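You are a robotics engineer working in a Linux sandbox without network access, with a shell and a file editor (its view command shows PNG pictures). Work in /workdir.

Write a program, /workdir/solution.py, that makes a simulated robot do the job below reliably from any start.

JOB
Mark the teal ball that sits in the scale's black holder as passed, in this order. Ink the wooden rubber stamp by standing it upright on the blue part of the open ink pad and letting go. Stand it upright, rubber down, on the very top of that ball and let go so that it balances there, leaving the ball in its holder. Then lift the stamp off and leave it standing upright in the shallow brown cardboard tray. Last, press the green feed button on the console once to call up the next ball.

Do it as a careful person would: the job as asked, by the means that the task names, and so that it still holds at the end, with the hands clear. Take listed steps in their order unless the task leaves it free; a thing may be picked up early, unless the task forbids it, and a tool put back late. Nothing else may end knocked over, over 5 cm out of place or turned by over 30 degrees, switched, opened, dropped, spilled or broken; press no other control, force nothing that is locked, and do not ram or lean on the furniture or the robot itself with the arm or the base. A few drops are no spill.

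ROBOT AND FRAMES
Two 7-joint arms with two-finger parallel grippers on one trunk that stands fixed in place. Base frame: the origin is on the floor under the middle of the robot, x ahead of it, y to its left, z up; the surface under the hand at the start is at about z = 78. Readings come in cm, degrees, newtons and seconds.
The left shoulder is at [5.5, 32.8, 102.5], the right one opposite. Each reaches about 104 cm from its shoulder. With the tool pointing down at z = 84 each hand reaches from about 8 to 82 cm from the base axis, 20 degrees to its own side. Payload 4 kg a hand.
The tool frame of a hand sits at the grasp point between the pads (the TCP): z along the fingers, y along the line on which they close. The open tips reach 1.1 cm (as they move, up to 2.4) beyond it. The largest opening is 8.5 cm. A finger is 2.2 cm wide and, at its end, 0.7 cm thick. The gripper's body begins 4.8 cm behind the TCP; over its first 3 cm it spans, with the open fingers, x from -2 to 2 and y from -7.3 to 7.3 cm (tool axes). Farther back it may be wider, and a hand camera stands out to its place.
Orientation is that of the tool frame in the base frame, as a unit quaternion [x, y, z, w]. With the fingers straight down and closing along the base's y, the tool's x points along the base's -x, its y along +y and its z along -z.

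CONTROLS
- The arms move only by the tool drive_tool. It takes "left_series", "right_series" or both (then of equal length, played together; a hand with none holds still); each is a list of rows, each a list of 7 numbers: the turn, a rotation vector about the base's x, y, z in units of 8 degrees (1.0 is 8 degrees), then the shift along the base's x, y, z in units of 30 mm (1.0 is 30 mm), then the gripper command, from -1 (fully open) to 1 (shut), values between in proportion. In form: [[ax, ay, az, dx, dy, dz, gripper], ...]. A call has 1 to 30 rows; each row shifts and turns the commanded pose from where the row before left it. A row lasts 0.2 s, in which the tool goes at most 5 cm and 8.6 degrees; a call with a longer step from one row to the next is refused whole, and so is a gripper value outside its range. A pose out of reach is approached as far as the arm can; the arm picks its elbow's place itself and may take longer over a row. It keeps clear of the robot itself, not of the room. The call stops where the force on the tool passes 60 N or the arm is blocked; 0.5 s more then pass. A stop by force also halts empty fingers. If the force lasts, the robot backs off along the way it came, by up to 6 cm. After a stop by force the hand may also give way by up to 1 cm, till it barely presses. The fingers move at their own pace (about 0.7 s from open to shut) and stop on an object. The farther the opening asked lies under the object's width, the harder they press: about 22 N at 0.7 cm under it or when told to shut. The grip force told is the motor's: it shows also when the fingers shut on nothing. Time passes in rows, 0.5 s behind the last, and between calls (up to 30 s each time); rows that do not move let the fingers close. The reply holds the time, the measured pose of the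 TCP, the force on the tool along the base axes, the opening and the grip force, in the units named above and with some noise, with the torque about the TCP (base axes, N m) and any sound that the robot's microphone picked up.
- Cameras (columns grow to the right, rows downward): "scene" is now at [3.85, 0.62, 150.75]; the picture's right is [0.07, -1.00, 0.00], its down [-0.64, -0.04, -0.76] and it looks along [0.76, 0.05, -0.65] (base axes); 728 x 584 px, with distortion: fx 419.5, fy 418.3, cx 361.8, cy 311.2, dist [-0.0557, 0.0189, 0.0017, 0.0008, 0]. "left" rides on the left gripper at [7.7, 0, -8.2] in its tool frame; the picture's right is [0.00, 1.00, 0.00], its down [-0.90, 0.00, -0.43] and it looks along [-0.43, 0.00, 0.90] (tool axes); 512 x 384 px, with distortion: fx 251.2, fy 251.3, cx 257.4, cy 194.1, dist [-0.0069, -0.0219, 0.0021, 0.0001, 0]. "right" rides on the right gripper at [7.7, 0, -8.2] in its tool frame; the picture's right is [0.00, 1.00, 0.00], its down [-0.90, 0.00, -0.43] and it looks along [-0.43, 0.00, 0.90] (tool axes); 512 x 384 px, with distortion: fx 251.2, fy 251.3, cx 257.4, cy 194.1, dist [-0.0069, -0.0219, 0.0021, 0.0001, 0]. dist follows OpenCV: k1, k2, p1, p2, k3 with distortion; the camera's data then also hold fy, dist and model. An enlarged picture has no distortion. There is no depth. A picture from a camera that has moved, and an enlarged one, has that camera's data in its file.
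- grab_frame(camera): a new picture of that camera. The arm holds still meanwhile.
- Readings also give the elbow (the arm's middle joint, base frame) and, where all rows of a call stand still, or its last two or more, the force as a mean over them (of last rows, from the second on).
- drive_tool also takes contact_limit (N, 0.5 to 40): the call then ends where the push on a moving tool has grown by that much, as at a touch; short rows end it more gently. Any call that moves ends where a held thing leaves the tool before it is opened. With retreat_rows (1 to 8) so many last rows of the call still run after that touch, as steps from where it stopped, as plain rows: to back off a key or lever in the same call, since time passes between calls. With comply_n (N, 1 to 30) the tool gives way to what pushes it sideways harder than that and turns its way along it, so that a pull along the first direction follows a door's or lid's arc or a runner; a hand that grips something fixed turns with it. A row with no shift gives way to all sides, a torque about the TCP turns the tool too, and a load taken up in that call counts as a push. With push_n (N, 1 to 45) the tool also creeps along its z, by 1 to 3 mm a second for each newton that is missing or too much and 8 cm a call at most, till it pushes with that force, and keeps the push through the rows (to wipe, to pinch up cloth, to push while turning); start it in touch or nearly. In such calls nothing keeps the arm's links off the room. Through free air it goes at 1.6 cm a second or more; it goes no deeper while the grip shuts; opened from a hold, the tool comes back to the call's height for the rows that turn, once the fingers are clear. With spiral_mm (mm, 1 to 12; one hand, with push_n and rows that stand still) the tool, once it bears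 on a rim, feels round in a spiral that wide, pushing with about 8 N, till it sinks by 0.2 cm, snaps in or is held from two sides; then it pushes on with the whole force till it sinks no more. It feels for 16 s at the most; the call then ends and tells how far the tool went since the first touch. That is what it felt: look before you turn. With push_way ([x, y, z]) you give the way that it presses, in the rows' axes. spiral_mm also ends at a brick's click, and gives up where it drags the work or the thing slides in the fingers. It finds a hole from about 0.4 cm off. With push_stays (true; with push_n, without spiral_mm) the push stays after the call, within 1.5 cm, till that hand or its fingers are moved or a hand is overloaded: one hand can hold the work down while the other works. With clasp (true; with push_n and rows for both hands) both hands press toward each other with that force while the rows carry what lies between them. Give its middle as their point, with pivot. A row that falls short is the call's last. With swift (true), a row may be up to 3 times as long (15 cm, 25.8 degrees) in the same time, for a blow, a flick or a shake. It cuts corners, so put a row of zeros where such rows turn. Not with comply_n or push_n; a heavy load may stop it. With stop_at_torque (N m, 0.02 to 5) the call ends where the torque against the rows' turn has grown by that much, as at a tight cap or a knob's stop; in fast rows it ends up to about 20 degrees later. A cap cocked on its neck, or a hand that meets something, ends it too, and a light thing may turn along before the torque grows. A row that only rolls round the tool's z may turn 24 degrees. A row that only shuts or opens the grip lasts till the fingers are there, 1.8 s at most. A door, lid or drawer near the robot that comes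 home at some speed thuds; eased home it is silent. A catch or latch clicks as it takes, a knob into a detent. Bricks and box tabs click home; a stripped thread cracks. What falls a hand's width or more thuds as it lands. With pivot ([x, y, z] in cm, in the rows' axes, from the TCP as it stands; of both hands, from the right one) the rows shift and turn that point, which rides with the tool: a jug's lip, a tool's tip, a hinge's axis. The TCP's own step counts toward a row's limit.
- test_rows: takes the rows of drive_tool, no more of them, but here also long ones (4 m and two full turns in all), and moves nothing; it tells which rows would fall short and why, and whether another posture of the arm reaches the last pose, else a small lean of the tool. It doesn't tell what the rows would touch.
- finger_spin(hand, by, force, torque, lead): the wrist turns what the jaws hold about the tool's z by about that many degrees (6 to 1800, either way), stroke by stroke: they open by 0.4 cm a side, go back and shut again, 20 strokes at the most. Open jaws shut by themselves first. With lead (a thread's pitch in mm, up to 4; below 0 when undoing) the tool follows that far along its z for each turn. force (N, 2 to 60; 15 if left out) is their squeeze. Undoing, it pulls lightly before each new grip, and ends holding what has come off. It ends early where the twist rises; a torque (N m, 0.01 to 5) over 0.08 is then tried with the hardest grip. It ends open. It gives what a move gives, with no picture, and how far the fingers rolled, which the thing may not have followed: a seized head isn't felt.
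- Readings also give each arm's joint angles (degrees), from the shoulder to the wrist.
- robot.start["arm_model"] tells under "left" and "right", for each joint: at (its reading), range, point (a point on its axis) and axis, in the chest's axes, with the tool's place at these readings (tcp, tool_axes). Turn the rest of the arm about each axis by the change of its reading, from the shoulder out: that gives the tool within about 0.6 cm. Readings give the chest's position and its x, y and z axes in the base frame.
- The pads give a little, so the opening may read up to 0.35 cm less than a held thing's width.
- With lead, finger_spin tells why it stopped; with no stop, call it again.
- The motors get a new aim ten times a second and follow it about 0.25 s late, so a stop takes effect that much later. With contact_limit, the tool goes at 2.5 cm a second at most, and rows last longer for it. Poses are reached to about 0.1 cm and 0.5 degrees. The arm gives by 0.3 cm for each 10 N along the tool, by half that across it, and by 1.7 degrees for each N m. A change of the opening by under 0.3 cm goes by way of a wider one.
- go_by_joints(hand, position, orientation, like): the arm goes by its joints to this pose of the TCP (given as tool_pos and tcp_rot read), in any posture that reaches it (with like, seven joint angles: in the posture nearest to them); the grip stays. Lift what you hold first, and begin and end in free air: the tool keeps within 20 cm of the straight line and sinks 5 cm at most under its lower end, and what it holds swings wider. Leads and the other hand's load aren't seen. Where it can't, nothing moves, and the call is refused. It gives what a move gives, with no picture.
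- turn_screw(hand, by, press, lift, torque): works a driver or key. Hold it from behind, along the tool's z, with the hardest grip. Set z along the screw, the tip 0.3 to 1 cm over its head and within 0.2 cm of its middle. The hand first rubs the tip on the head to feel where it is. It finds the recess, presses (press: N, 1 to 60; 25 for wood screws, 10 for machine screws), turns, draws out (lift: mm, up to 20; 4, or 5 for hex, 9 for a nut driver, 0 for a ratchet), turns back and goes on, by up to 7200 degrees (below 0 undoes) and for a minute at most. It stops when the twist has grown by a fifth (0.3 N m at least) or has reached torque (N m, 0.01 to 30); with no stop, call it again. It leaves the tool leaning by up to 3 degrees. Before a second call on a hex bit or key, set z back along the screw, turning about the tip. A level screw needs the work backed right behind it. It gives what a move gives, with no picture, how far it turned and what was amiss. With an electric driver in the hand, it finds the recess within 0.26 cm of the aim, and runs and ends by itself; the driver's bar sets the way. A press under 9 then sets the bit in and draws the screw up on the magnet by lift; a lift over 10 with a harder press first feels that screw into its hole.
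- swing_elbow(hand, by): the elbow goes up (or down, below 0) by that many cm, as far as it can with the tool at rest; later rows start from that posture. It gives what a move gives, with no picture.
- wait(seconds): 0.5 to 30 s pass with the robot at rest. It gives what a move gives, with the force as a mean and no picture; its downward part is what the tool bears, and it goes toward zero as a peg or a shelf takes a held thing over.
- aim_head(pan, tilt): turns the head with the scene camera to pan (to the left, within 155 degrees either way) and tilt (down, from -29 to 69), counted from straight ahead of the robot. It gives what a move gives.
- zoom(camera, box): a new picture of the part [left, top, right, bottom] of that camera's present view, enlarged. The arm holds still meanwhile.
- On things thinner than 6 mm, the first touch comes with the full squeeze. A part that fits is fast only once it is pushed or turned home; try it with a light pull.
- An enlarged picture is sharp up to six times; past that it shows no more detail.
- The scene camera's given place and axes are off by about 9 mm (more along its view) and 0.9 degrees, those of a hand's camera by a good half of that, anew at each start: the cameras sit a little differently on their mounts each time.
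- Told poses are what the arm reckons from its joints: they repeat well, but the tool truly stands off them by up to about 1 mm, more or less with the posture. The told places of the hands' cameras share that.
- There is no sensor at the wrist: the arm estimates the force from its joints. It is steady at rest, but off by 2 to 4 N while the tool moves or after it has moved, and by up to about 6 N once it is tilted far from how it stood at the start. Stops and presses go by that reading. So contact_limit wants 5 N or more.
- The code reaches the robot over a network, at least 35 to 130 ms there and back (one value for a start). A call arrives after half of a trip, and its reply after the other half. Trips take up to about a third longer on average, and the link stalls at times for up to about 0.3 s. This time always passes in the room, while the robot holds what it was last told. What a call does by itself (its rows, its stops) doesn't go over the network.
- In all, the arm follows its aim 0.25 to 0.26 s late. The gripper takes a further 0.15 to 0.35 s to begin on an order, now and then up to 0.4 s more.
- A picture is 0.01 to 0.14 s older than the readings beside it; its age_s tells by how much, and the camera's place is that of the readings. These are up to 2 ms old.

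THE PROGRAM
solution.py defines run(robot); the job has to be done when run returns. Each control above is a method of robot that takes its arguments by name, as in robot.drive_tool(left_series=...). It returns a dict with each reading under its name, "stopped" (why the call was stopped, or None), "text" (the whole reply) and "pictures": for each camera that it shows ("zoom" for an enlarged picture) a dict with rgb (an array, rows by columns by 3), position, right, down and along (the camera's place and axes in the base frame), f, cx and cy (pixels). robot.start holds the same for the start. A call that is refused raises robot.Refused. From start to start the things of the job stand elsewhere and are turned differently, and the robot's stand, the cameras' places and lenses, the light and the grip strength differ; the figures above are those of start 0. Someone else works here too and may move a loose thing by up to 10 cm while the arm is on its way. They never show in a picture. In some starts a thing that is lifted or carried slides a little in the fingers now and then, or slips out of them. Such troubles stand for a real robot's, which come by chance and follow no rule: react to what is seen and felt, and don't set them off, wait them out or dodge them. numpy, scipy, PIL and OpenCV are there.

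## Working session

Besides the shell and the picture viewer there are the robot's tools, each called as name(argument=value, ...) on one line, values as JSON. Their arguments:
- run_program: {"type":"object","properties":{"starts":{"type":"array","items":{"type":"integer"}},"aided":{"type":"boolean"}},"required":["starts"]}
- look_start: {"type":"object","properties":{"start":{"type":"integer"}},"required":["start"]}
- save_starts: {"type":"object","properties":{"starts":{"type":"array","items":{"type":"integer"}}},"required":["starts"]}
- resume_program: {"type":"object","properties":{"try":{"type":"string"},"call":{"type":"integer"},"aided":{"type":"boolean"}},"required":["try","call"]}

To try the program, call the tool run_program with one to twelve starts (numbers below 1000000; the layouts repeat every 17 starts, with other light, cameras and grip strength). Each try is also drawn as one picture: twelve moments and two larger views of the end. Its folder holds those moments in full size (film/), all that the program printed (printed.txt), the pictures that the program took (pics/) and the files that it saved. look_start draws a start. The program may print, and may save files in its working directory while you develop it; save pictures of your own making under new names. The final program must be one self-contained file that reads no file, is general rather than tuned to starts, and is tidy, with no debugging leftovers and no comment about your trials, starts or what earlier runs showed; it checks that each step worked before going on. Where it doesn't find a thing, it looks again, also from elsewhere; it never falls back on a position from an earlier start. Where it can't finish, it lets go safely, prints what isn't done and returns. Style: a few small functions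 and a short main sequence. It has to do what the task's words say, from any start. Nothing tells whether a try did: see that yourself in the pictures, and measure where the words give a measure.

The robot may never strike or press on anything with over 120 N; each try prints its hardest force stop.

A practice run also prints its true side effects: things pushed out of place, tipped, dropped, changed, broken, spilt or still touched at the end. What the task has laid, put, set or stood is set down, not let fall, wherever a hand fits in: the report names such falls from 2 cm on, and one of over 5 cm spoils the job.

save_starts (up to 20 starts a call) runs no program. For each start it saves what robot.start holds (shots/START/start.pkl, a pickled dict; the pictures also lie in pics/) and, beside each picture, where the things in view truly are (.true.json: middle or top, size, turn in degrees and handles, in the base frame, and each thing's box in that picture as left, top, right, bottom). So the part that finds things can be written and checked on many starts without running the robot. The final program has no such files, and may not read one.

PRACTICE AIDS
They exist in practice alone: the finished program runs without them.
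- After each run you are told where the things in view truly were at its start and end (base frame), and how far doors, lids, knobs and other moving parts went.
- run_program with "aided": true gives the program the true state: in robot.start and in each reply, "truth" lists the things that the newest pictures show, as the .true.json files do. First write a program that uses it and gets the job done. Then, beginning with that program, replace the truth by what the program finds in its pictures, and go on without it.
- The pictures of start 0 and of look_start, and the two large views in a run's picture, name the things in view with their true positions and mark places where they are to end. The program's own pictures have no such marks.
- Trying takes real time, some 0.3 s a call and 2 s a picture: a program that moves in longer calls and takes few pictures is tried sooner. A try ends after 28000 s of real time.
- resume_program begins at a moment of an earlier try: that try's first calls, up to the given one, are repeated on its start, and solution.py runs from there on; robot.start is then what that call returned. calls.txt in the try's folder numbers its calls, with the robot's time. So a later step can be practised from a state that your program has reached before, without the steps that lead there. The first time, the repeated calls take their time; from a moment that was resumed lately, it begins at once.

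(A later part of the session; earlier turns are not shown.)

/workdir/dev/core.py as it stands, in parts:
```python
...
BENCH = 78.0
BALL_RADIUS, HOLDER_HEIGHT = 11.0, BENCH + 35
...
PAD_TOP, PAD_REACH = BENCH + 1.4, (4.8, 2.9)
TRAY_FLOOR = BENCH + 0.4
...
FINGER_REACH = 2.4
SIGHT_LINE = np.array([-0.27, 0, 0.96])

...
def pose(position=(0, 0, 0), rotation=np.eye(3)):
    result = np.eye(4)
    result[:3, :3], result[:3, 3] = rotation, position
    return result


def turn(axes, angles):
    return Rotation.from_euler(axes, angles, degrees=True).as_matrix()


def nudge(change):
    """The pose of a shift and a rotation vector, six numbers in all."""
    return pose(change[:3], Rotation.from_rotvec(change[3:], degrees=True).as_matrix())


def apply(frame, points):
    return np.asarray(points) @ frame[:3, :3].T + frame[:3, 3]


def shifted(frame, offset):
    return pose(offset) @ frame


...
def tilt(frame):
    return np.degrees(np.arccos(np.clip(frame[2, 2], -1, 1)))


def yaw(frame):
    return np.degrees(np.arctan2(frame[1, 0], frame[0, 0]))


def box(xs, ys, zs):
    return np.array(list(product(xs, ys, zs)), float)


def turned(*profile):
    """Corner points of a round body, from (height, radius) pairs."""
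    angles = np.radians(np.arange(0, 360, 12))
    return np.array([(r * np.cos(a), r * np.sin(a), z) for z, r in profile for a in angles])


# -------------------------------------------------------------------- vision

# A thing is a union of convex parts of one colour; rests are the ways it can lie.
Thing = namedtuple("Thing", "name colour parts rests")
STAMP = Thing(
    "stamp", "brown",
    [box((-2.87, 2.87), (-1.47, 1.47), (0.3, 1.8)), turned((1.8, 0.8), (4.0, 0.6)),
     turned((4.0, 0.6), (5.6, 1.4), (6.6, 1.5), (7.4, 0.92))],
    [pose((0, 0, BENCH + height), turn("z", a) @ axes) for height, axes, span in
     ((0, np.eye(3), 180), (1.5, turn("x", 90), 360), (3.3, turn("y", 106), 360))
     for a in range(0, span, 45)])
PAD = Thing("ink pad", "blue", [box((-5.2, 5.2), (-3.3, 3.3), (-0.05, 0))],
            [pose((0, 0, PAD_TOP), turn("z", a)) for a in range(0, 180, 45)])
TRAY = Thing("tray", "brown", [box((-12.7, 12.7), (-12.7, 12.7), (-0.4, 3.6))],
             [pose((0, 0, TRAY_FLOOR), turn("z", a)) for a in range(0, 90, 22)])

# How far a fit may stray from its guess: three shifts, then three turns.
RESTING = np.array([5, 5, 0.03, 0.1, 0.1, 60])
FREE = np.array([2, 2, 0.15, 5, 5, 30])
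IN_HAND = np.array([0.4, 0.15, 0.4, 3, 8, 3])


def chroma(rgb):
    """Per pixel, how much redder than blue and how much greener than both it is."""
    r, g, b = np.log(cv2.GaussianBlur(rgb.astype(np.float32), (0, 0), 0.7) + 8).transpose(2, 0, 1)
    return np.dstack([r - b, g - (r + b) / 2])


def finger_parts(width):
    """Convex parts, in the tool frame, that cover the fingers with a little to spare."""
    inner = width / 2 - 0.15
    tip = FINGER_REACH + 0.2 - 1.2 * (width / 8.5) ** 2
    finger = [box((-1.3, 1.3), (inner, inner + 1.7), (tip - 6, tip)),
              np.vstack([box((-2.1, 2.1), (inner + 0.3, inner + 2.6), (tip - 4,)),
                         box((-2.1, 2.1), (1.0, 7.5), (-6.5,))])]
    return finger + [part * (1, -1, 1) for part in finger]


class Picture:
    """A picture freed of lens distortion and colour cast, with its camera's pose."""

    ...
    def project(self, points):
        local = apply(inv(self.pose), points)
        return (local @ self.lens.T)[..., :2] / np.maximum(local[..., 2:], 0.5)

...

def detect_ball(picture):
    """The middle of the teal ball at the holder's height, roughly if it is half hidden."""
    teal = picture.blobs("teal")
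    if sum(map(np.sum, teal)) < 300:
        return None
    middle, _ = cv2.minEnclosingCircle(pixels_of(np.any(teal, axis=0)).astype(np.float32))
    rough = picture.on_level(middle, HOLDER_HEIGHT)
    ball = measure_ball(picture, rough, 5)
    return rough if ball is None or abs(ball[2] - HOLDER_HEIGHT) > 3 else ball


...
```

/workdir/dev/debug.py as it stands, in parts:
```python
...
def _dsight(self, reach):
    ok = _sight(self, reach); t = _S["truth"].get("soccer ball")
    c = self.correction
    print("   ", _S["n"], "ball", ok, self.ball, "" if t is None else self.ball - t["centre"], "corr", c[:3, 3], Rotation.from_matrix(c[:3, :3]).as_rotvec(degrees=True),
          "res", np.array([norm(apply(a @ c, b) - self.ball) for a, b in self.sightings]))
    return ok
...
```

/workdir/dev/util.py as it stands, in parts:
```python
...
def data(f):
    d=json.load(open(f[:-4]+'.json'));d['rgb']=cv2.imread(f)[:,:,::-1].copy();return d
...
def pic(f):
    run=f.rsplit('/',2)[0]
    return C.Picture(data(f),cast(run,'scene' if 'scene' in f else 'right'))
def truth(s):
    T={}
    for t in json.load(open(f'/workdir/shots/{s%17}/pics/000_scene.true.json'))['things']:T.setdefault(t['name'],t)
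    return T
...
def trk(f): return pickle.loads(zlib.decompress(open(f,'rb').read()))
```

View /workdir/dev/a.png

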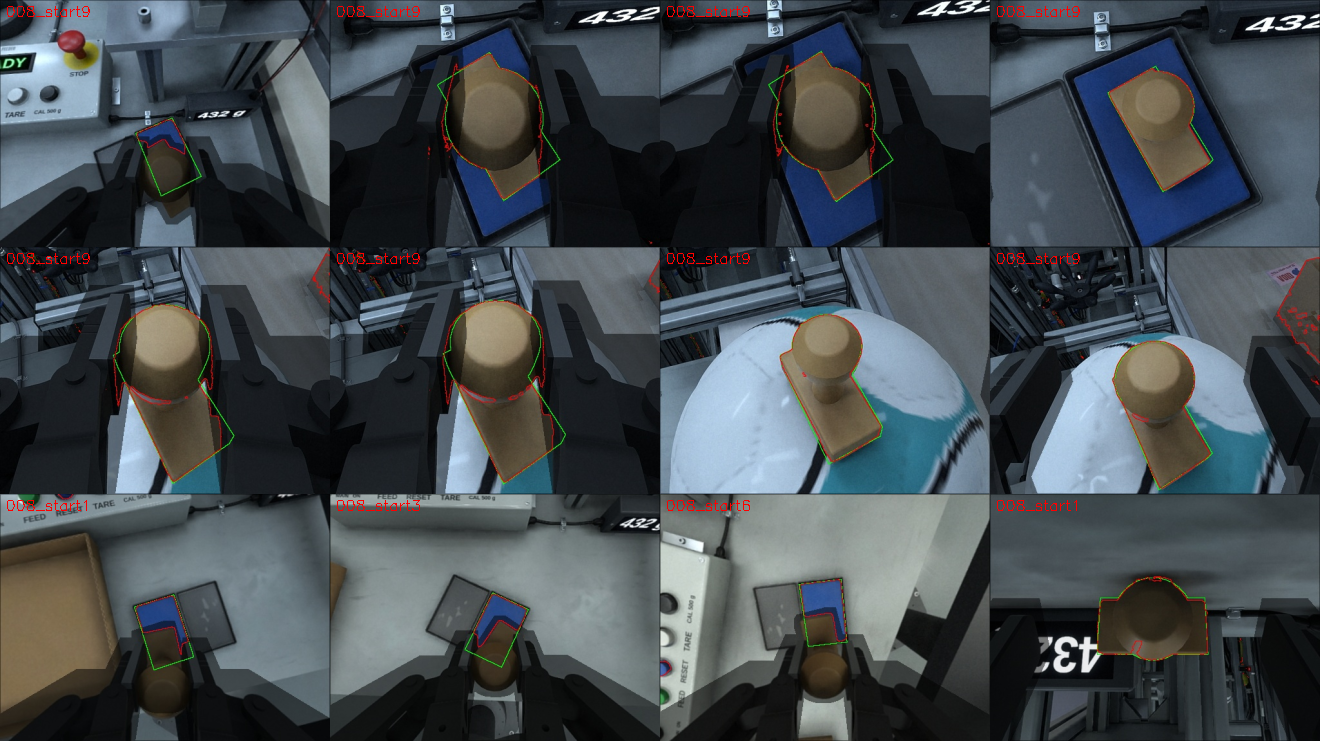

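```bash
cd /workdir && mkdir -p dev/old && cp dev/part?.py dev/debug.py dev/old/ && grep -E "^[0-9]+ drive.* 5 " runs/008_start{1,9,3,6}/log.txt | sed 's/\[ *[-0-9 ]*\] gap//' | cut -c6-200; python3 - <<'E'
import sys;sys.path.insert(0,'dev')
from util import *
ims=[]
for f,z in (('008_start9/trk_062',78),('008_start1/trk_058',78),('008_start3/trk_049',78),('008_start6/trk_040',78)):
    d=trk(f'runs/{f}.pkz');t=d['truth']['ink pad'];F=C.pose(t['top'],C.turn('z',t['yaw']));print(t, C.apply(np.linalg.inv(F),d['pose'][:3,3]))
    p=C.Picture.__new__(C.Picture);p.lens,p.pose=d['lens'],d['pose']
    k=18;X,Y=np.meshgrid(np.arange(-9,9,1/k),np.arange(14,-14,-1/k))
    uv=p.project(C.apply(F,np.dstack([X,Y,0*X-0.7]))).astype(np.float32)
    im=cv2.remap(d['rgb'][:,:,::-1],uv[...,0],uv[...,1],cv2.INTER_LINEAR)
    im=np.clip(im*1.6,0,255).astype(np.uint8)
    im[::2*k,::4]=(0,255,255);im[::4,k::2*k]=(0,255,255);im[14*k,:]=(0,0,255);im[:,9*k]=(0,0,255)
    ims.append(im)
cv2.imwrite('dev/a.png',np.hstack(ims))
E
```

```text
008_start1/log.txt:53 drive 85.4 [44.65  4.63 85.14]  5.5@8 F [-0.4, -0.2, 1.9] w 2.99 5 stopped in row 19 (right hand): the force on the tool changed by as much as was asked; the commanded pose 
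008_start1/log.txt:97 drive 154.8 [44.3   3.81 86.52]  7.0@8 F [-1.2, -1.5, 1.5] w 2.96 5 stopped in row 19 (right hand): the force on the tool changed by as much as was asked; the commanded pose
008_start1/log.txt:123 drive 201.9 [ 69.81 -16.92 129.83]  4.8@0 F [-1.8, -2.0, 2.7] w 2.92 5 stopped in row 23 (right hand): the force on the tool changed by as much as was asked; the commanded 
008_start1/log.txt:150 drive 242.7 [48.03 25.2  84.29]  4.6@8 F [0.8, -1.3, 2.5] w 2.92 5 stopped in row 21 (right hand): the force on the tool changed by as much as was asked; the commanded pose
008_start9/log.txt:57 drive 92.6 [ 56.15 -12.45  85.37]  2.7@4 F [2.1, -0.9, 0.6] w 2.92 5 stopped in row 19 (right hand): the force on the tool changed by as much as was asked; the commanded pos
008_start9/log.txt:81 drive 135.8 [ 69.16 -16.92 129.83]  4.8@0 F [1.5, -0.2, 0.4] w 2.92 5  
008_start9/log.txt:107 drive 175.6 [47.54 30.41 84.32]  4.7@8 F [0.5, -0.4, 2.7] w 2.92 5 stopped in row 22 (right hand): the force on the tool changed by as much as was asked; the commanded pose
008_start3/log.txt:44 drive 66.1 [48.84 -8.29 85.36]  5.8@8 F [-4.0, 0.7, -0.7] w 2.92 5 stopped in row 18 (right hand): the force on the tool changed by as much as was asked; the commanded pose 
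008_start6/log.txt:45 drive 69.8 [45.89 -4.33 85.23]  5.5@8 F [0.5, -1.6, 1.2] w 2.89 5 stopped in row 25 (right hand): the force on the tool changed by as much as was asked; the commanded pose n
{'name': 'ink pad', 'top': [56.1, -12.4, 79.4], 'size': [9.6, 5.8], 'yaw': 20.0} [-3.79  1.86 25.51]
{'name': 'ink pad', 'top': [44.2, 4.9, 79.4], 'size': [9.6, 5.8], 'yaw': -175.0} [-0.61 -0.1  25.66]
{'name': 'ink pad', 'top': [48.9, -8.3, 79.4], 'size': [9.6, 5.8], 'yaw': -23.0} [-0.25 -0.43 26.54]
{'name': 'ink pad', 'top': [45.5, -4.0, 79.4], 'size': [9.6, 5.8], 'yaw': -68.0} [ 4.71 -0.27 25.92]
```

View /workdir/dev/a.png

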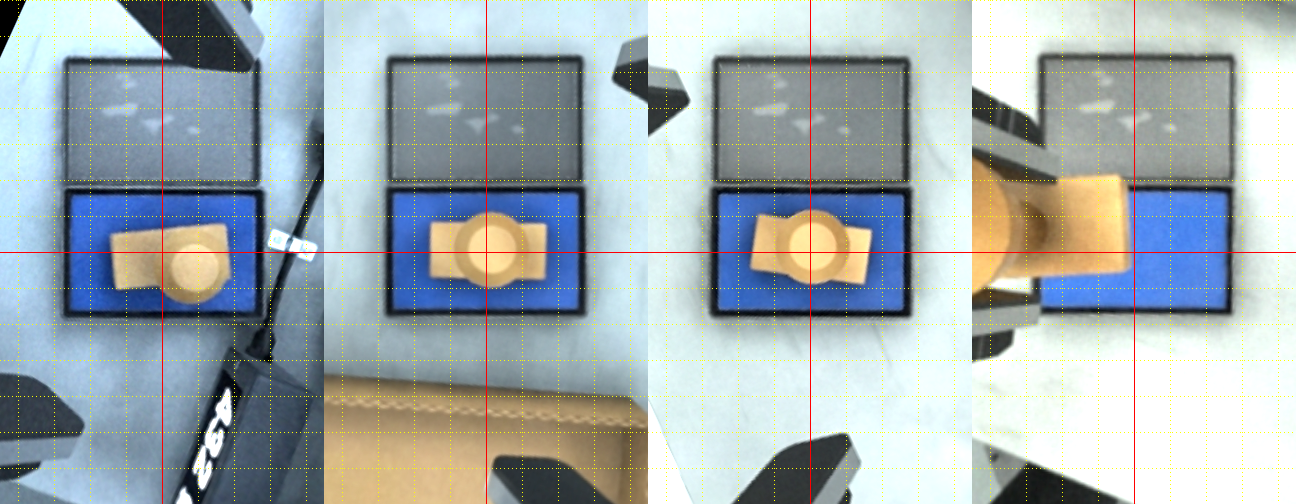

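```bash
cd /workdir && python3 - <<'E'
src=open('dev/old/part1.py').read()
a=src.index('# -------------------------------------------------------------------- vision')
b=src.index('def detect_ball(picture):')
new='''# -------------------------------------------------------------------- vision

# A thing is a union of convex parts. The first part shows its colour, the size is about its
# radius, and the rests are the ways in which it can stand or lie on the bench.
Thing = namedtuple("Thing", "name colour size parts rests")
STAMP = Thing(
    "stamp", "brown", 4,
    [turned((4.0, 0.6), (5.6, 1.4), (6.6, 1.5), (7.4, 0.92)), turned((1.8, 0.8), (4.0, 0.6)),
     box((-2.9, 2.9), (-1.5, 1.5), (0.3, 1.8))],
    [pose((0, 0, BENCH + height), turn("z", angle) @ axes) for height, axes, span in
     ((0, np.eye(3), 180), (1.5, turn("x", 90), 360), (2.8, turn("y", 104), 360))
     for angle in range(0, span, 15)])
PAD = Thing(
    "ink pad", "blue", 5,
    [box((-5.15, 5.15), (-3.2, 3.2), (0,)), box((-5.45, 5.45), (3.8, 10.85), (-1.4, -0.8))],
    [pose((0, 0, PAD_TOP), turn("z", angle)) for angle in range(0, 360, 10)])
TRAY = Thing(
    "tray", "brown", 12, [box((-12.7, 12.7), (-12.7, 12.7), (-0.4, 3.6))],
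    [pose((0, 0, TRAY_FLOOR), turn("z", angle)) for angle in range(0, 90, 6)])

# How far a fit may stray from its guess: three shifts, then three turns.
UPRIGHT = np.array([2, 2, 0.03, 0.1, 0.1, 30])
TIPPED = np.array([1, 1, 0.5, 6, 6, 20])
IN_HAND = np.array([0.4, 0.1, 0.4, 2, 6, 2])


def chroma(rgb):
    """Per pixel, how much redder than blue and how much greener than both it is."""
    r, g, b = np.log(blurred(rgb, 0.7) + 8).transpose(2, 0, 1)
    return np.dstack([r - b, g - (r + b) / 2])


def blurred(image, pixels):
    return cv2.GaussianBlur(image.astype(np.float32), (0, 0), pixels)


def grown(mask, pixels):
    return cv2.dilate(mask.astype(np.uint8), np.ones((2 * pixels + 1,) * 2, np.uint8)) > 0


def pixels_of(mask):
    return np.argwhere(mask)[:, ::-1].astype(float)


def sample(image, pixels):
    """An image's values at any array of pixel places; beyond its border, the nearest ones."""
    columns, rows = np.moveaxis(np.round(pixels).astype(int), -1, 0)
    return image[rows.clip(0, image.shape[0] - 1), columns.clip(0, image.shape[1] - 1)]


def camera_pose(data):
    axes = Rotation.from_matrix(np.array([data["right"], data["down"], data["along"]]).T)
    return pose(data["position"], axes.as_matrix())


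def finger_parts(width):
    """Convex parts, in the tool frame, that cover the fingers with a little to spare."""
    inner = width / 2 - 0.15
    tip = FINGER_REACH + 0.2 - 1.2 * (width / 8.5) ** 2
    finger = [box((-1.3, 1.3), (inner, inner + 1.7), (tip - 6, tip)),
              np.vstack([box((-2.1, 2.1), (inner + 0.3, inner + 2.6), (tip - 4,)),
                         box((-2.1, 2.1), (1.0, 7.5), (-6.5,))])]
    return finger + [part * (1, -1, 1) for part in finger]


class Picture:
    """A picture freed of lens distortion and colour cast, with its camera's pose."""

    def __init__(self, data, cast, correction=np.eye(4)):
        self.lens = np.array([[data["f"], 0, data["cx"]],
                              [0, data.get("fy", data["f"]), data["cy"]], [0, 0, 1.0]])
        self.rgb = cv2.undistort(data["rgb"], self.lens, np.array(data.get("dist", np.zeros(5))))
        self.pose = camera_pose(data) @ correction
        warm, green = (chroma(self.rgb) - cast).transpose(2, 0, 1)
        self.masks = {"brown": (warm > 0.3) & (green > -0.1) & (green < 0.2),
                      "blue": (warm < -0.45) & (green < 0.1),
                      "teal": (warm < -0.4) & (green > 0.17),
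                      "green": (green > 0.35) & (abs(warm) < 0.9)}
        self.hidden = ~self.rgb.any(axis=2)
        self.hidden[[0, -1], :] = self.hidden[:, [0, -1]] = True
        self.hidden = grown(self.hidden, 3)

    def project(self, points):
        local = apply(inv(self.pose), points)
        return (local @ self.lens.T)[..., :2] / np.maximum(local[..., 2:], 0.5)

    def scale(self, point):
        """Pixels per cm at a point's distance."""
        return self.lens[0, 0] / max(apply(inv(self.pose), point)[2], 5)

    def on_level(self, pixels, height):
        """The points at a height that these pixels look at."""
        rays = np.insert(pixels, 2, 1, axis=-1) @ inv(self.lens).T @ self.pose[:3, :3].T
        return self.pose[:3, 3] + rays * (height - self.pose[2, 3]) / rays[..., 2:]

    def draw(self, parts, frame):
        """The silhouette of convex parts."""
        canvas = np.zeros(self.hidden.shape, np.uint8)
        for part in parts:
            corners = np.round(self.project(apply(frame, part)) * 8).astype(np.int32)
            cv2.fillConvexPoly(canvas, cv2.convexHull(corners), 1, shift=3)
        return canvas > 0

    def blobs(self, colour):
        mask = (self.masks[colour] & ~self.hidden).astype(np.uint8)
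        count, labels, stats, _ = cv2.connectedComponentsWithStats(mask)
        return [labels == i for i in range(1, count) if stats[i, cv2.CC_STAT_AREA] >= 12]

    def edges(self, blur):
        """Per pixel a complex number: up to 1 on a clear edge, at twice its normal's angle."""
        down, across = np.gradient(blurred(np.log(self.rgb + 20.0), 1 + blur / 4), axis=(0, 1))
        slope = (across + 1j * down) * ~self.hidden[..., None]
        square, power = (slope ** 2).sum(axis=2), (abs(slope) ** 2).sum(axis=2)
        square = blurred(square.real, blur) + 1j * blurred(square.imag, blur)
        return square / (blurred(power, blur) + (0.03 / (1 + blur)) ** 2)


def outline(picture, thing, frame):
    """Points of the thing along its silhouette, and the outward normals there in the picture."""
    spacing = picture.scale(frame[:3, 3]) * thing.size / 16
    points, normals = [], []
    for part in thing.parts:
        pixels = picture.project(apply(frame, part))
        ring = cv2.convexHull(pixels.astype(np.float32), returnPoints=False).ravel()
        ring = np.r_[ring, ring[0]]
        sides = np.diff(pixels[ring], axis=0)
        lengths = np.r_[0, np.cumsum(norm(sides, axis=1))]
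        along = np.arange(spacing / 2, lengths[-1], spacing)
        sides = sides[np.searchsorted(lengths, along) - 1]
        points.append(np.transpose([np.interp(along, lengths, axis) for axis in part[ring].T]))
        normals.append(sides[:, ::-1] * (1, -1) / norm(sides, axis=1, keepdims=True))
    points, normals = np.vstack(points), np.vstack(normals)
    beyond = picture.project(apply(frame, points)) + (2 + spacing / 4) * normals
    outer = ~sample(picture.draw(thing.parts, frame), beyond)
    return points[outer], normals[outer]


def agreement(edges, pixels, normals):
    """How well the picture's edges at some pixels run across the given normals, up to 1."""
    return (sample(edges, pixels) * (normals @ (1, -1j)) ** 2).real


def fit(picture, thing, guess, spread, about=None):
    """Move a thing's pose until its outline lies on the picture's edges."""
    about = pose(guess[:3, 3]) if about is None else about
    layers = np.dstack([blurred(picture.rgb, 1), blurred(picture.masks[thing.colour], 2)])
    x = np.zeros(6)

    def moved(x):
        return about @ nudge(x * spread) @ inv(about) @ guess

    def misfit(x):
        gap = ((picture.project(apply(moved(x), points)) - targets) * normals).sum(axis=1)
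        return np.r_[np.sign(gap) * np.sqrt(np.log1p((gap * 4 / reach) ** 2)) * weights, x]

    for share in (0.3, 0.2, 0.1, 0.05, 0.03):
        reach = int(share * thing.size * picture.scale(guess[:3, 3])) + 3
        offsets = np.arange(-reach - 1.0, reach + 2)
        points, normals = outline(picture, thing, moved(x))
        across = picture.project(apply(moved(x), points))[:, None] + offsets[:, None] * normals[:, None]
        seen = ~sample(picture.hidden, across)
        profiles = cv2.remap(layers, across.astype(np.float32), None, cv2.INTER_LINEAR)
        steps = profiles[:, :-2] - profiles[:, 2:]
        contrast = norm(steps[..., :3], axis=2)
        merit = contrast / (contrast + 15) * (1 + 5 * np.maximum(steps[..., 3], 0))
        merit *= (1 - 0.5 * (offsets[1:-1] / reach) ** 2) * seen[:, 1:-1]
        targets = across[np.arange(len(points)), merit.argmax(axis=1) + 1]
        weights = np.minimum(merit.max(axis=1), 0.5) * 2 * seen[:, reach + 1]
        x = least_squares(misfit, x, max_nfev=8).x
    return moved(x)


def likeness(picture, thing, frame):
    """How much the picture looks like the thing at that pose, up to 1; 0 if it is hidden."""
    points, normals = outline(picture, thing, frame)
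    pixels = picture.project(apply(frame, points))
    seen = ~sample(picture.hidden, pixels)
    body = picture.draw(thing.parts[:1], frame) & ~picture.hidden
    if seen.sum() < 0.2 * len(seen) or not body.any():
        return 0
    edges = picture.edges(0.5 + picture.scale(frame[:3, 3]) * thing.size / 60)
    return agreement(edges, pixels, normals)[seen].mean() * picture.masks[thing.colour][body].mean()


def track(picture, thing, guess, spread, about=None):
    """The thing's pose if it shows close to the guess, else None."""
    if not picture.draw(thing.parts, guess)[~picture.hidden].any():
        return None
    found = fit(picture, thing, guess, spread, about)
    return found if likeness(picture, thing, found) > 0.6 else None


def detect(picture, thing, ball):
    """The pose of a thing that rests anywhere on the free part of the bench, or None."""
    spots = picture.on_level(pixels_of(picture.masks[thing.colour] & ~picture.hidden), BENCH + 1.5)
    spots = spots[((spots - ball)[:, :2] > FREE_BENCH[0]).all(axis=1)
                  & ((spots - ball)[:, :2] < FREE_BENCH[1]).all(axis=1)]
    width = 1.6 * thing.size
    cells, counts = np.unique((spots[:, :2] / width).round(), axis=0, return_counts=True)
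    if not len(cells):
        return None
    shifts = box(*[np.linspace(-0.5, 0.5, 17) * width] * 2, (0,))[:, None]
    edges = picture.edges(picture.scale(spots.mean(axis=0)) * thing.size / 16)
    guesses = []
    for cell, rest in product(cells[counts > 10], thing.rests):
        body = apply(rest, thing.parts[0].mean(axis=0))
        guess = shifted(rest, (*(cell * width - body[:2]), 0))
        points, normals = outline(picture, thing, guess)
        scores = agreement(edges, picture.project(apply(guess, points) + shifts), normals).mean(axis=1)
        scores *= sample(picture.masks[thing.colour], picture.project((*cell * width, body[2]) + shifts[:, 0]))
        guesses.append((scores.max(), shifted(guess, shifts[scores.argmax(), 0])))
    guesses.sort(key=lambda guess: -guess[0])
    fits = [fit(picture, thing, guess, TIPPED if tilt(guess) > 45 else UPRIGHT)
            for score, guess in guesses[:6] if score > 0.35]
    scores = [likeness(picture, thing, found) for found in fits]
    return fits[np.argmax(scores)] if max(scores, default=0) > 0.6 else None


'''
src=src[:a]+new+src[b:]
src=src.replace('''SIGHT_LINE = np''','''FREE_BENCH = np.array([(-42, -13), (-4, 85)])
SIGHT_LINE = np''')
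src=src.replace("picture.on_level(middle, HOLDER_HEIGHT)","picture.on_level(np.array(middle), HOLDER_HEIGHT)")
open('dev/part1.py','w').write(src)
E
cd dev && cat part1.py part2.py part3.py > core.py && cat >> util.py <<'E'
def trkpic(d):
    L=d['lens'];P=d['pose']
    p=C.Picture(dict(rgb=d['rgb'],f=L[0,0],fy=L[1,1],cx=L[0,2],cy=L[1,2],position=P[:3,3],right=P[:3,0],down=P[:3,1],along=P[:3,2]),d['cast'])
    p.hidden|=d['hidden'];return p
THING={'stamp':C.STAMP,'ink pad':C.PAD,'tray':C.TRAY};KEY={'stamp':'rubber stamp','ink pad':'ink pad','tray':'box lid'}
def err(name,f,T):
    t=T.get(KEY[name])
    if f is None or t is None:return np.full(5,np.nan)
    if name=='stamp':return np.r_[C.apply(f,3.7*C.UP)-t['centre'],(C.yaw(f)-t['yaw']+90)%180-90,C.tilt(f)-t['tilt']]
    m=360 if name=='ink pad' else 90
    return np.r_[f[:2,3]-t['top'][:2],0,(C.yaw(f)-t['yaw']+m/2)%m-m/2,0]
def show(p,thing,f,crop=True):
    im=p.rgb[:,:,::-1].copy();im[p.hidden]//=2
    if f is not None:
        pts,n=C.outline(p,thing,f);px=p.project(C.apply(f,pts))
        for q,m in zip(px,n):cv2.circle(im,tuple(np.round(q).astype(int)),1,(0,255,0),-1)
    return im
E
cat > t_trk.py <<'E'
from util import *
import time
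rows={}
for f in sorted(glob.glob('/workdir/runs/008*/trk_*.pkz')):
    d=trk(f);p=trkpic(d);th=THING[d['thing']];g=d['guess']
    if d['thing']=='ink pad' and abs((C.yaw(g)-d['truth']['ink pad']['yaw']+180)%360-180)>90:g=g@C.pose(rotation=C.turn('z',180))
    hand=d['about'] is not None
    sp=C.IN_HAND if hand else C.UPRIGHT if d['spread'][0]==5 else C.TIPPED
    t=time.time();r=C.fit(p,th,g,sp,d['about']);l=C.likeness(p,th,r);t=time.time()-t
    e=err(d['thing'],r,d['truth']);eo=err(d['thing'],d['found'],d['truth'])
    kind=d['thing']+(' hand' if hand else ' tipped' if sp is C.TIPPED else '')
    rows.setdefault(kind,[]).append(np.r_[np.linalg.norm(e[:3]),abs(e[3:]),np.linalg.norm(eo[:3]),l,t])
    if l<0.75 or np.linalg.norm(e[:3])>0.3:print(f[18:-4],kind,'like %.2f'%l,e,'old',eo[:3])
for k,v in rows.items():v=np.array(v);print(k,len(v),'mean',np.nanmean(v,0),'max',np.nanmax(v,0),'minlike %.2f'%v[:,4].min())
E
python3 t_trk.py
```

```text
Traceback (most recent call last):
  File "/workdir/dev/t_trk.py", line 1, in <module>
    from util import *
  File "/workdir/dev/util.py", line 3, in <module>
    import core as C
  File "/workdir/dev/core.py", line 539, in <module>
    class Cell:
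  File "/workdir/dev/core.py", line 681, in Cell
    def follow(self, thing, spread=RESTING):
                                   ^^^^^^^
NameError: name 'RESTING' is not defined
```

```bash
cd /workdir/dev && cat part1.py part2.py > core.py && python3 t_trk.py
```

```text
start1/trk_080 stamp tipped like 0.69 [ 0.06 -0.07  0.   -0.12 -1.12] old [-0.1  -0.08  0.12]
start1/trk_082 stamp tipped like 0.72 [ 0.01 -0.07  0.02 -0.26 -0.73] old [-0.05 -0.06  0.05]
start1/trk_087 stamp hand like 0.73 [-0.01 -0.11  0.07  0.1  -0.7 ] old [ 0.12 -0.11  0.04]
start1/trk_120 stamp hand like 0.70 [-0.06 -0.06  0.03  0.49 -0.38] old [-0.04 -0.08  0.1 ]
start1/trk_122 stamp hand like 0.66 [-0.04 -0.12  0.03  0.32  0.81] old [-0.02 -0.05  0.12]
start1/trk_137 stamp hand like 0.67 [-0.01 -0.11 -0.01 -0.01  1.06] old [ 0.01 -0.17  0.08]
start3/trk_061 stamp hand like 0.71 [ 0.14 -0.19 -0.17  0.84  1.16] old [ 0.17 -0.21 -0.26]
start3/trk_076 stamp tipped like 0.67 [ 0.09  0.1   0.03  1.01 -1.58] old [0.24 0.11 0.06]
start6/trk_042 stamp hand like 0.89 [-0.    0.36 -0.61 -0.74 -1.12] old [-0.02  0.38 -0.7 ]
start6/trk_044 stamp hand like 0.90 [-0.16  0.43 -0.84 -0.24 -3.02] old [-0.11  0.36 -0.7 ]
start6/trk_062 stamp hand like 0.86 [ 0.23 -0.15 -0.18 -0.21  0.14] old [ 0.25 -0.18 -0.36]
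start6/trk_073 stamp tipped like 0.08 [ -0.61  42.06  -1.27 -68.15   3.28] old [nan nan nan]
start9/trk_078 stamp hand like 0.72 [ 0.16 -0.01 -0.3  -0.46 -1.68] old [ 0.23 -0.02 -0.5 ]
start9/trk_080 stamp hand like 0.78 [ 0.28 -0.06 -0.63  0.03 -3.43] old [ 0.31 -0.07 -0.72]
stamp 36 mean [0.1  1.15 0.14 0.11 0.84 0.04] max [0.26 3.4  0.67 0.26 0.89 0.06] minlike 0.77
stamp hand 27 mean [0.21 0.87 0.86 0.25 0.82 0.04] max [0.95 3.51 3.43 0.8  0.93 0.05] minlike 0.66
ink pad 11 mean [0.08 0.48 0.   0.08 0.9  0.04] max [0.16 2.21 0.   0.19 0.94 0.05] minlike 0.84
stamp tipped 14 mean [3.15 5.15 1.14 0.13 0.75 0.04] max [42.08 68.15  3.28  0.27  0.88  0.06] minlike 0.08
tray 2 mean [0.09 0.89 0.   0.13 0.92 0.03] max [0.12 1.3  0.   0.19 0.94 0.04] minlike 0.90
```

```bash
cd /workdir/dev && cat > t_model.py <<'E'
from util import *
from scipy.optimize import least_squares
from numpy.linalg import norm
D=[]
for f in sorted(glob.glob('/workdir/runs/00[89]*/trk_*.pkz')):
    d=trk(f)
    if d['thing']!='stamp' or d['about'] is not None or d['found'] is None:continue
    p=trkpic(d);t=d['truth']['rubber stamp'];g=d['found'].copy()
    if t['tilt']<2: g=C.pose((*g[:2,3],t['foot_top_z'][0] if t['foot_top_z'][0]<100 else 124),C.turn('z',C.yaw(g)));sp=C.UPRIGHT
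    else: sp=np.array([1,1,.03,.5,.5,10]);g=C.shifted(g,(0,0,79.5-C.apply(g,3.7*C.UP)[2]))
    D.append((f,p,g,sp,t))
def model(v):
    return C.STAMP._replace(parts=[C.turned((v[0],v[1]),(v[2],v[3]),(v[4],v[5]),(v[6],v[7])),C.turned((v[8],v[9]),(v[0],v[1])),C.box((-v[10],v[10]),(-v[11],v[11]),(v[12],v[8]))])
v=np.array([4,.6,5.6,1.4,6.6,1.5,7.4,.92,1.8,.8,2.9,1.5,.3]);v0=v.copy()
from scipy.spatial import ConvexHull
def dist(p,th,fr,px):
    S=[ConvexHull(p.project(C.apply(fr,part))).equations for part in th.parts]
    return np.min([(px@s[:,:2].T+s[:,2]).max(1) for s in S],0)
for it in range(4):
    th=model(v);O=[]
    for f,p,g,sp,t in D:
        r=C.fit(p,th,g,sp);pts,n=C.outline(p,th,r);k=p.scale(r[:3,3]);off=np.arange(-int(.12*k)-2,int(.12*k)+2.1,.5)
        ac=p.project(C.apply(r,pts))[:,None]+off[:,None]*n[:,None]
        pr=cv2.remap(C.blurred(p.rgb,1),ac.astype(np.float32),None,1);c=norm(pr[:,4:]-pr[:,:-4],axis=2)
        ok=(c.max(1)>12)&~C.sample(p.hidden,ac).any(1);O.append((p,r,ac[np.arange(len(ac)),c.argmax(1)+2][ok],k))
    res=lambda v:np.concatenate([dist(p,model(v),r,px)/k for p,r,px,k in O]+[(v-v0)*.1])
    s=least_squares(res,v,loss='cauchy',f_scale=.02,max_nfev=10);print(np.median(abs(res(v))).round(4),np.median(abs(s.fun)).round(4),s.x);v=s.x
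E
python3 t_model.py; python3 - <<'E'
import sys;sys.path.insert(0,'/workdir/dev')
from util import *
ims=[]
for f in ('008_start6/trk_042','008_start6/trk_044','008_start9/trk_080','008_start1/trk_122','008_start1/trk_080','008_start3/trk_076'):
    d=trk(f'/workdir/runs/{f}.pkz');p=trkpic(d);r=C.fit(p,C.STAMP,d['guess'],C.IN_HAND if d['about'] is not None else C.TIPPED,d['about'])
    ims.append(cv2.resize(show(p,C.STAMP,r),(440,330),interpolation=cv2.INTER_AREA));print(p.rgb.shape,p.lens[0,0],d['truth']['rubber stamp']['centre'],C.apply(d['guess'],3.7*C.UP))
cv2.imwrite('/workdir/dev/a.png',np.vstack([np.hstack(ims[:3]),np.hstack(ims[3:])]))
E
```

```text
0.0359 0.0215 [4.   0.6  5.54 1.41 6.59 1.52 7.32 1.   1.76 0.8  2.91 1.4  0.08]
0.0185 0.018 [4.   0.6  5.54 1.42 6.59 1.52 7.39 0.95 1.73 0.8  2.92 1.41 0.08]
0.0185 0.0182 [4.   0.6  5.45 1.41 6.57 1.52 7.36 0.97 1.71 0.8  2.92 1.41 0.07]
0.0185 0.0183 [4.   0.6  5.47 1.42 6.56 1.52 7.43 0.91 1.69 0.8  2.92 1.41 0.06]
(384, 512, 3) 492.6 [45.7, -4.1, 86.2] [45.62 -3.92 85.65]
(384, 512, 3) 500.4 [45.8, -4.3, 84.8] [45.73 -3.93 84.13]
(384, 512, 3) 481.4 [69.6, -16.9, 129.4] [ 69.78 -16.94 128.9 ]
(384, 512, 3) 471.4 [69.8, -16.9, 128.7] [ 69.77 -16.97 128.82]
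(384, 512, 3) 525.9 [56.8, -14.6, 79.5] [ 56.83 -14.68  79.53]
(384, 512, 3) 438.2 [58.5, -10.9, 79.5] [ 58.41 -10.82  79.57]
```

View /workdir/dev/a.png

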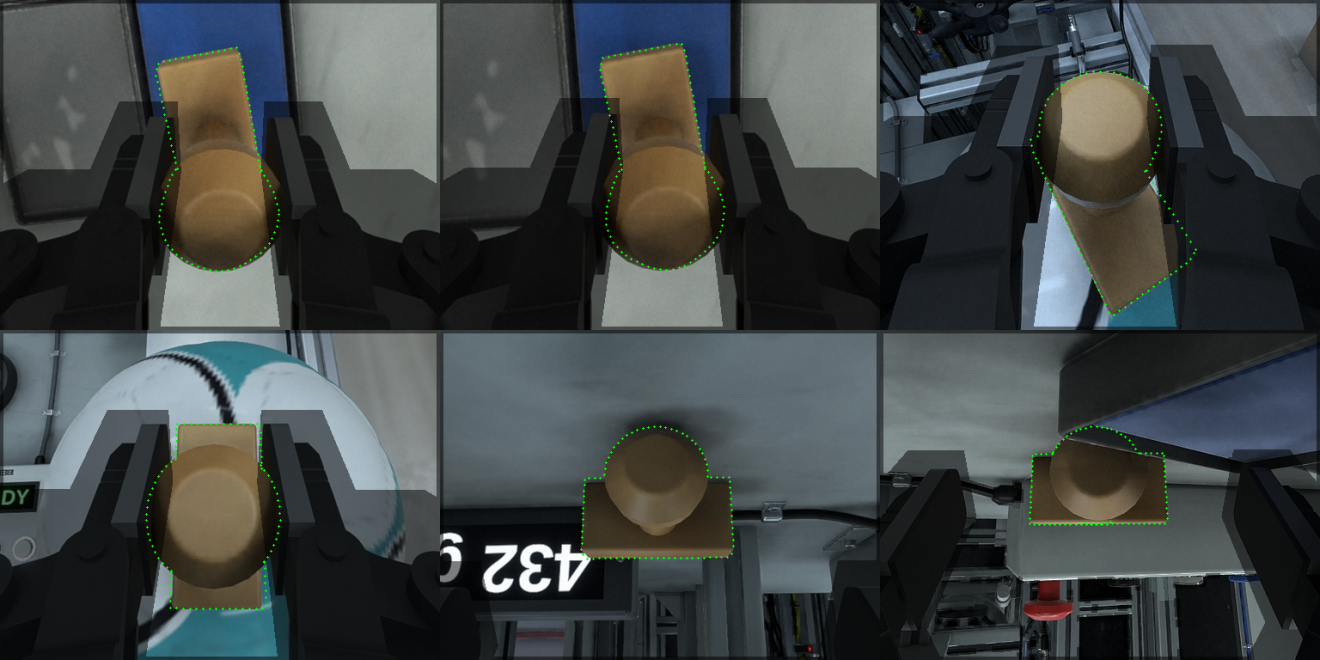

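```bash
cd /workdir/dev && python3 - <<'E'
s=open('part1.py').read()
s=s.replace('''    [turned((4.0, 0.6), (5.6, 1.4), (6.6, 1.5), (7.4, 0.92)), turned((1.8, 0.8), (4.0, 0.6)),
     box((-2.9, 2.9), (-1.5, 1.5), (0.3, 1.8))],''','''    [turned((4.0, 0.6), (5.5, 1.42), (6.57, 1.52), (7.4, 0.94)), turned((1.7, 0.8), (4.0, 0.6)),
     box((-2.91, 2.91), (-1.41, 1.41), (0.15, 1.73))],''')
s=s.replace('(1.5, turn("x", 90), 360)','(1.4, turn("x", 89), 360)')
open('part1.py','w').write(s)
E
cat part1.py part2.py > core.py && python3 t_trk.py | grep -v "^start.*tipped" && cat > t_cap.py <<'E'
from util import *
from numpy.linalg import norm,inv
rng=np.random.default_rng(0);res={}
for f in sorted(glob.glob('/workdir/runs/008*/trk_*.pkz')):
    d=trk(f)
    if d['thing']!='stamp' or d['found'] is None:continue
    p=trkpic(d);hand=d['about'] is not None
    sp=C.IN_HAND if hand else C.UPRIGHT if d['spread'][0]==5 else C.TIPPED
    r=d['found']
    for _ in range(3):r=C.fit(p,C.STAMP,r,sp,d['about'])
    if hand:
        e=err('stamp',r,d['truth']);res.setdefault('conv',[]).append([norm(e[:3]),abs(e[4]),0,0])
    for name,P in (('z+.7',(0,0,.7,0,0,0)),('z+1.5',(0,0,1.5,0,0,0)),('x.7',(.7,0,0,0,0,0)),('y1.2',(0,1.2,0,0,0,0)),('sw10',(0,0,0,0,10,0)),('sw-20',(0,0,0,0,-20,0)),('yaw15',(0,0,0,0,0,15))):
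        P=np.array(P,float)
        if hand:
            if name in('y1.2','yaw15'):continue
            g=C.shifted(r,P[:3]) if name[0]=='z' else d['about']@C.nudge(P)@inv(d['about'])@r
        else:
            if name[0] in 'zs':continue
            g=C.pose(r[:3,3])@C.nudge(P)@inv(C.pose(r[:3,3]))@r
        q=C.fit(p,C.STAMP,g,sp,d['about']);l=C.likeness(p,C.STAMP,q);e=norm((q-r)[:3,3])
        res.setdefault(('hand ' if hand else 'free ')+name,[]).append([e,l>.6,(l>.6)&(e>.5),l])
for k,v in res.items():v=np.array(v);print(k,len(v),'mean',v.mean(0),'max',v.max(0))
E
python3 t_cap.py
cat > t_det.py <<'E'
from util import *
import time
for f in sys.argv[1:]:
    s=int(f.split('start')[1].split('/')[0]);T=truth(s);p=pic(f);b=np.array(T['soccer ball']['centre']);out=[]
    for th in (C.STAMP,C.PAD,C.TRAY):
        t=time.time();r=C.detect(p,th,b);t=time.time()-t
        out.append('%s %.1fs '%(th.name[:5],t)+('-' if r is None else '%s %d/%d L%.2f'%((r[:3,3]).round(1),C.yaw(r),C.tilt(r),C.likeness(p,th,r))))
    print(f[8:-4].replace('pics/',''),' | '.join(out))
E
python3 t_det.py ../runs/008_start1/pics/089_right.png ../runs/008_start3/pics/08{2_scene,4_right}.png ../runs/008_start6/pics/08{2_scene,4_right}.png ../runs/008_start15/pics/05{4_scene,6_right,7_scene,9_right}.png ../runs/008_start9/pics/{136_right,137_scene,139_right,142_right}.png ../runs/008_start1/pics/{186_right,187_scene,191_right,192_scene}.png
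```

```text
start1/trk_087 stamp hand like 0.75 [ 0.08 -0.11  0.11  0.2   0.52] old [ 0.12 -0.11  0.04]
start1/trk_122 stamp hand like 0.74 [-0.04 -0.1   0.03  0.56  0.48] old [-0.02 -0.05  0.12]
start3/trk_061 stamp hand like 0.73 [ 0.09 -0.08  0.11  0.14 -0.72] old [ 0.17 -0.21 -0.26]
stamp 36 mean [0.11 0.31 0.12 0.11 0.86 0.04] max [0.26 0.91 0.61 0.26 0.95 0.04] minlike 0.79
stamp hand 27 mean [0.13 0.96 0.52 0.25 0.85 0.04] max [0.28 7.02 1.72 0.8  0.94 0.04] minlike 0.73
ink pad 11 mean [0.08 0.48 0.   0.08 0.9  0.04] max [0.16 2.21 0.   0.19 0.94 0.04] minlike 0.84
stamp tipped 14 mean [3.16 5.55 0.55 0.13 0.77 0.04] max [42.15 73.2   1.81  0.27  0.92  0.04] minlike 0.13
tray 2 mean [0.09 0.89 0.   0.13 0.92 0.04] max [0.12 1.3  0.   0.19 0.94 0.04] minlike 0.90
free x.7 49 mean [0.01 1.   0.   0.85] max [0.04 1.   0.   0.94]
free y1.2 49 mean [0.11 0.84 0.   0.76] max [1.32 1.   0.   0.92]
free yaw15 49 mean [0.04 0.92 0.   0.82] max [0.74 1.   0.   0.94]
conv 27 mean [0.14 0.56 0.   0.  ] max [0.29 1.59 0.   0.  ]
hand z+.7 27 mean [0.1  1.   0.04 0.85] max [0.53 1.   1.   0.95]
hand z+1.5 27 mean [0.46 0.85 0.26 0.76] max [1.89 1.   1.   0.9 ]
hand x.7 27 mean [0.08 0.93 0.   0.82] max [0.28 1.   0.   0.95]
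hand sw10 27 mean [0.16 0.96 0.11 0.81] max [1.14 1.   1.   0.93]
hand sw-20 27 mean [1.35 0.59 0.37 0.63] max [2.62 1.   1.   0.96]
008_start1/089_right stamp 0.9s [ 60.3 -14.8  79.2] -92/90 L0.66 | ink p 0.0s - | tray 0.3s -
008_start3/082_scene stamp 3.5s - | ink p 1.0s [48.4 -7.6 79.4] -23/0 L0.80 | tray 0.6s [48.6 33.6 78.4] 78/0 L0.83
008_start3/084_right stamp 1.4s [59.2 23.  80.2] -60/104 L0.69 | ink p 0.8s [48.9 -8.4 79.4] -25/0 L0.90 | tray 0.3s -
008_start6/082_scene stamp 3.4s - | ink p 0.9s [46.7 -2.6 79.4] -67/0 L0.82 | tray 0.6s [45.9 37.6 78.4] 20/0 L0.87
008_start6/084_right stamp 1.6s [ 56.4 -10.7  77. ] 20/85 L0.69 | ink p 0.7s [46.  -3.7 79.4] -68/0 L0.91 | tray 0.4s -
008_start15/054_scene stamp 3.8s - | ink p 0.9s - | tray 0.6s [46.6 30.6 78.4] 0/0 L0.89
008_start15/056_right stamp 2.8s [ 51.4 -23.8  79.3] 21/91 L0.66 | ink p 1.0s [ 56.4 -13.   79.4] -13/0 L0.86 | tray 0.4s -
008_start15/057_scene stamp 3.7s - | ink p 0.9s - | tray 0.6s [46.6 30.6 78.4] 0/0 L0.89
008_start15/059_right stamp 4.3s - | ink p 0.5s [ 56.1 -13.2  79.4] 167/0 L0.91 | tray 0.4s [47.8 28.7 78.4] -1/0 L0.89
008_start9/136_right stamp 3.2s [48.  30.7 78. ] 65/0 L0.69 | ink p 0.0s - | tray 0.5s -
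008_start9/137_scene stamp 2.8s - | ink p 0.2s - | tray 0.6s -
008_start9/139_right stamp 3.3s - | ink p 0.7s - | tray 0.4s [47.5 30.5 78.5] 5/0 L0.61
008_start9/142_right stamp 1.9s - | ink p 0.4s - | tray 0.4s -
008_start1/186_right stamp 3.4s [47.5 25.1 78. ] 70/0 L0.71 | ink p 0.0s - | tray 0.5s [46.6 25.5 78.4] 88/0 L0.66
008_start1/187_scene stamp 2.8s - | ink p 1.1s [45.5  4.  79.4] -176/0 L0.85 | tray 0.6s [48.8 24.9 78.4] 0/0 L0.71
008_start1/191_right stamp 2.4s - | ink p 0.7s [44.2  5.3 79.5] -175/0 L0.90 | tray 0.3s [47.5 26.1 78.4] 0/0 L0.94
008_start1/192_scene stamp 3.0s - | ink p 1.3s [45.4  4.  79.4] -176/0 L0.85 | tray 0.6s [48.9 25.  78.4] 90/0 L0.91
```

```bash
cd /workdir/dev && cat > t_show.py <<'E'
from util import *
ims=[]
for f,g in (('008_start3/pics/084_right',None),('008_start6/pics/084_right',None),('008_start15/pics/056_right',None),('008_start9/pics/136_right',None),('008_start3/pics/082_scene',(61.6,-9.12,-73))):
    f='../runs/'+f+'.png';s=int(f.split('start')[1].split('/')[0]);p=pic(f);b=np.array(truth(s)['soccer ball']['centre'])
    r=C.detect(p,C.STAMP,b) if g is None else C.fit(p,C.STAMP,C.pose((g[0],g[1],79.4),C.turn('z',g[2])@C.turn('x',89)),C.TIPPED)
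    c=p.project(C.apply(r,3.7*C.UP));k=260/(p.scale(r[:3,3])*12);M=np.array([[k,0,130-k*c[0]],[0,k,130-k*c[1]]])
    im=cv2.warpAffine(p.rgb[:,:,::-1],M,(260,260),flags=cv2.INTER_CUBIC)
    E=p.edges(0.5+p.scale(r[:3,3])*4/60);pts,n=C.outline(p,C.STAMP,r);px=p.project(C.apply(r,pts));a=C.agreement(E,px,n)
    for q,v in zip(px,a):cv2.circle(im,tuple((M@np.r_[q,1]).round().astype(int)),2,(0,int(127+127*v),int(127-127*v)),-1)
    h=np.dstack([(np.angle(E)%(2*np.pi))*90/np.pi,0*E.real+255,abs(E)*255]).astype(np.uint8)
    h=cv2.warpAffine(cv2.cvtColor(h,cv2.COLOR_HSV2BGR),M,(260,260),flags=cv2.INTER_NEAREST)
    ims.append(np.vstack([im,h]));print(a.mean(),C.likeness(p,C.STAMP,r),p.scale(r[:3,3]))
cv2.imwrite('a.png',np.hstack(ims))
E
python3 t_show.py
```

```text
0.6438369217131806 0.6938117073202958 7.184012852978919
0.7633812631267485 0.6913641628317723 6.204510569742629
0.7308859864933016 0.6556015930347642 6.588319343940853
0.6864675813086909 0.6864675813086909 9.6465387117475
0.6280595752835682 0.5082324194728874 3.6987475355133492
```

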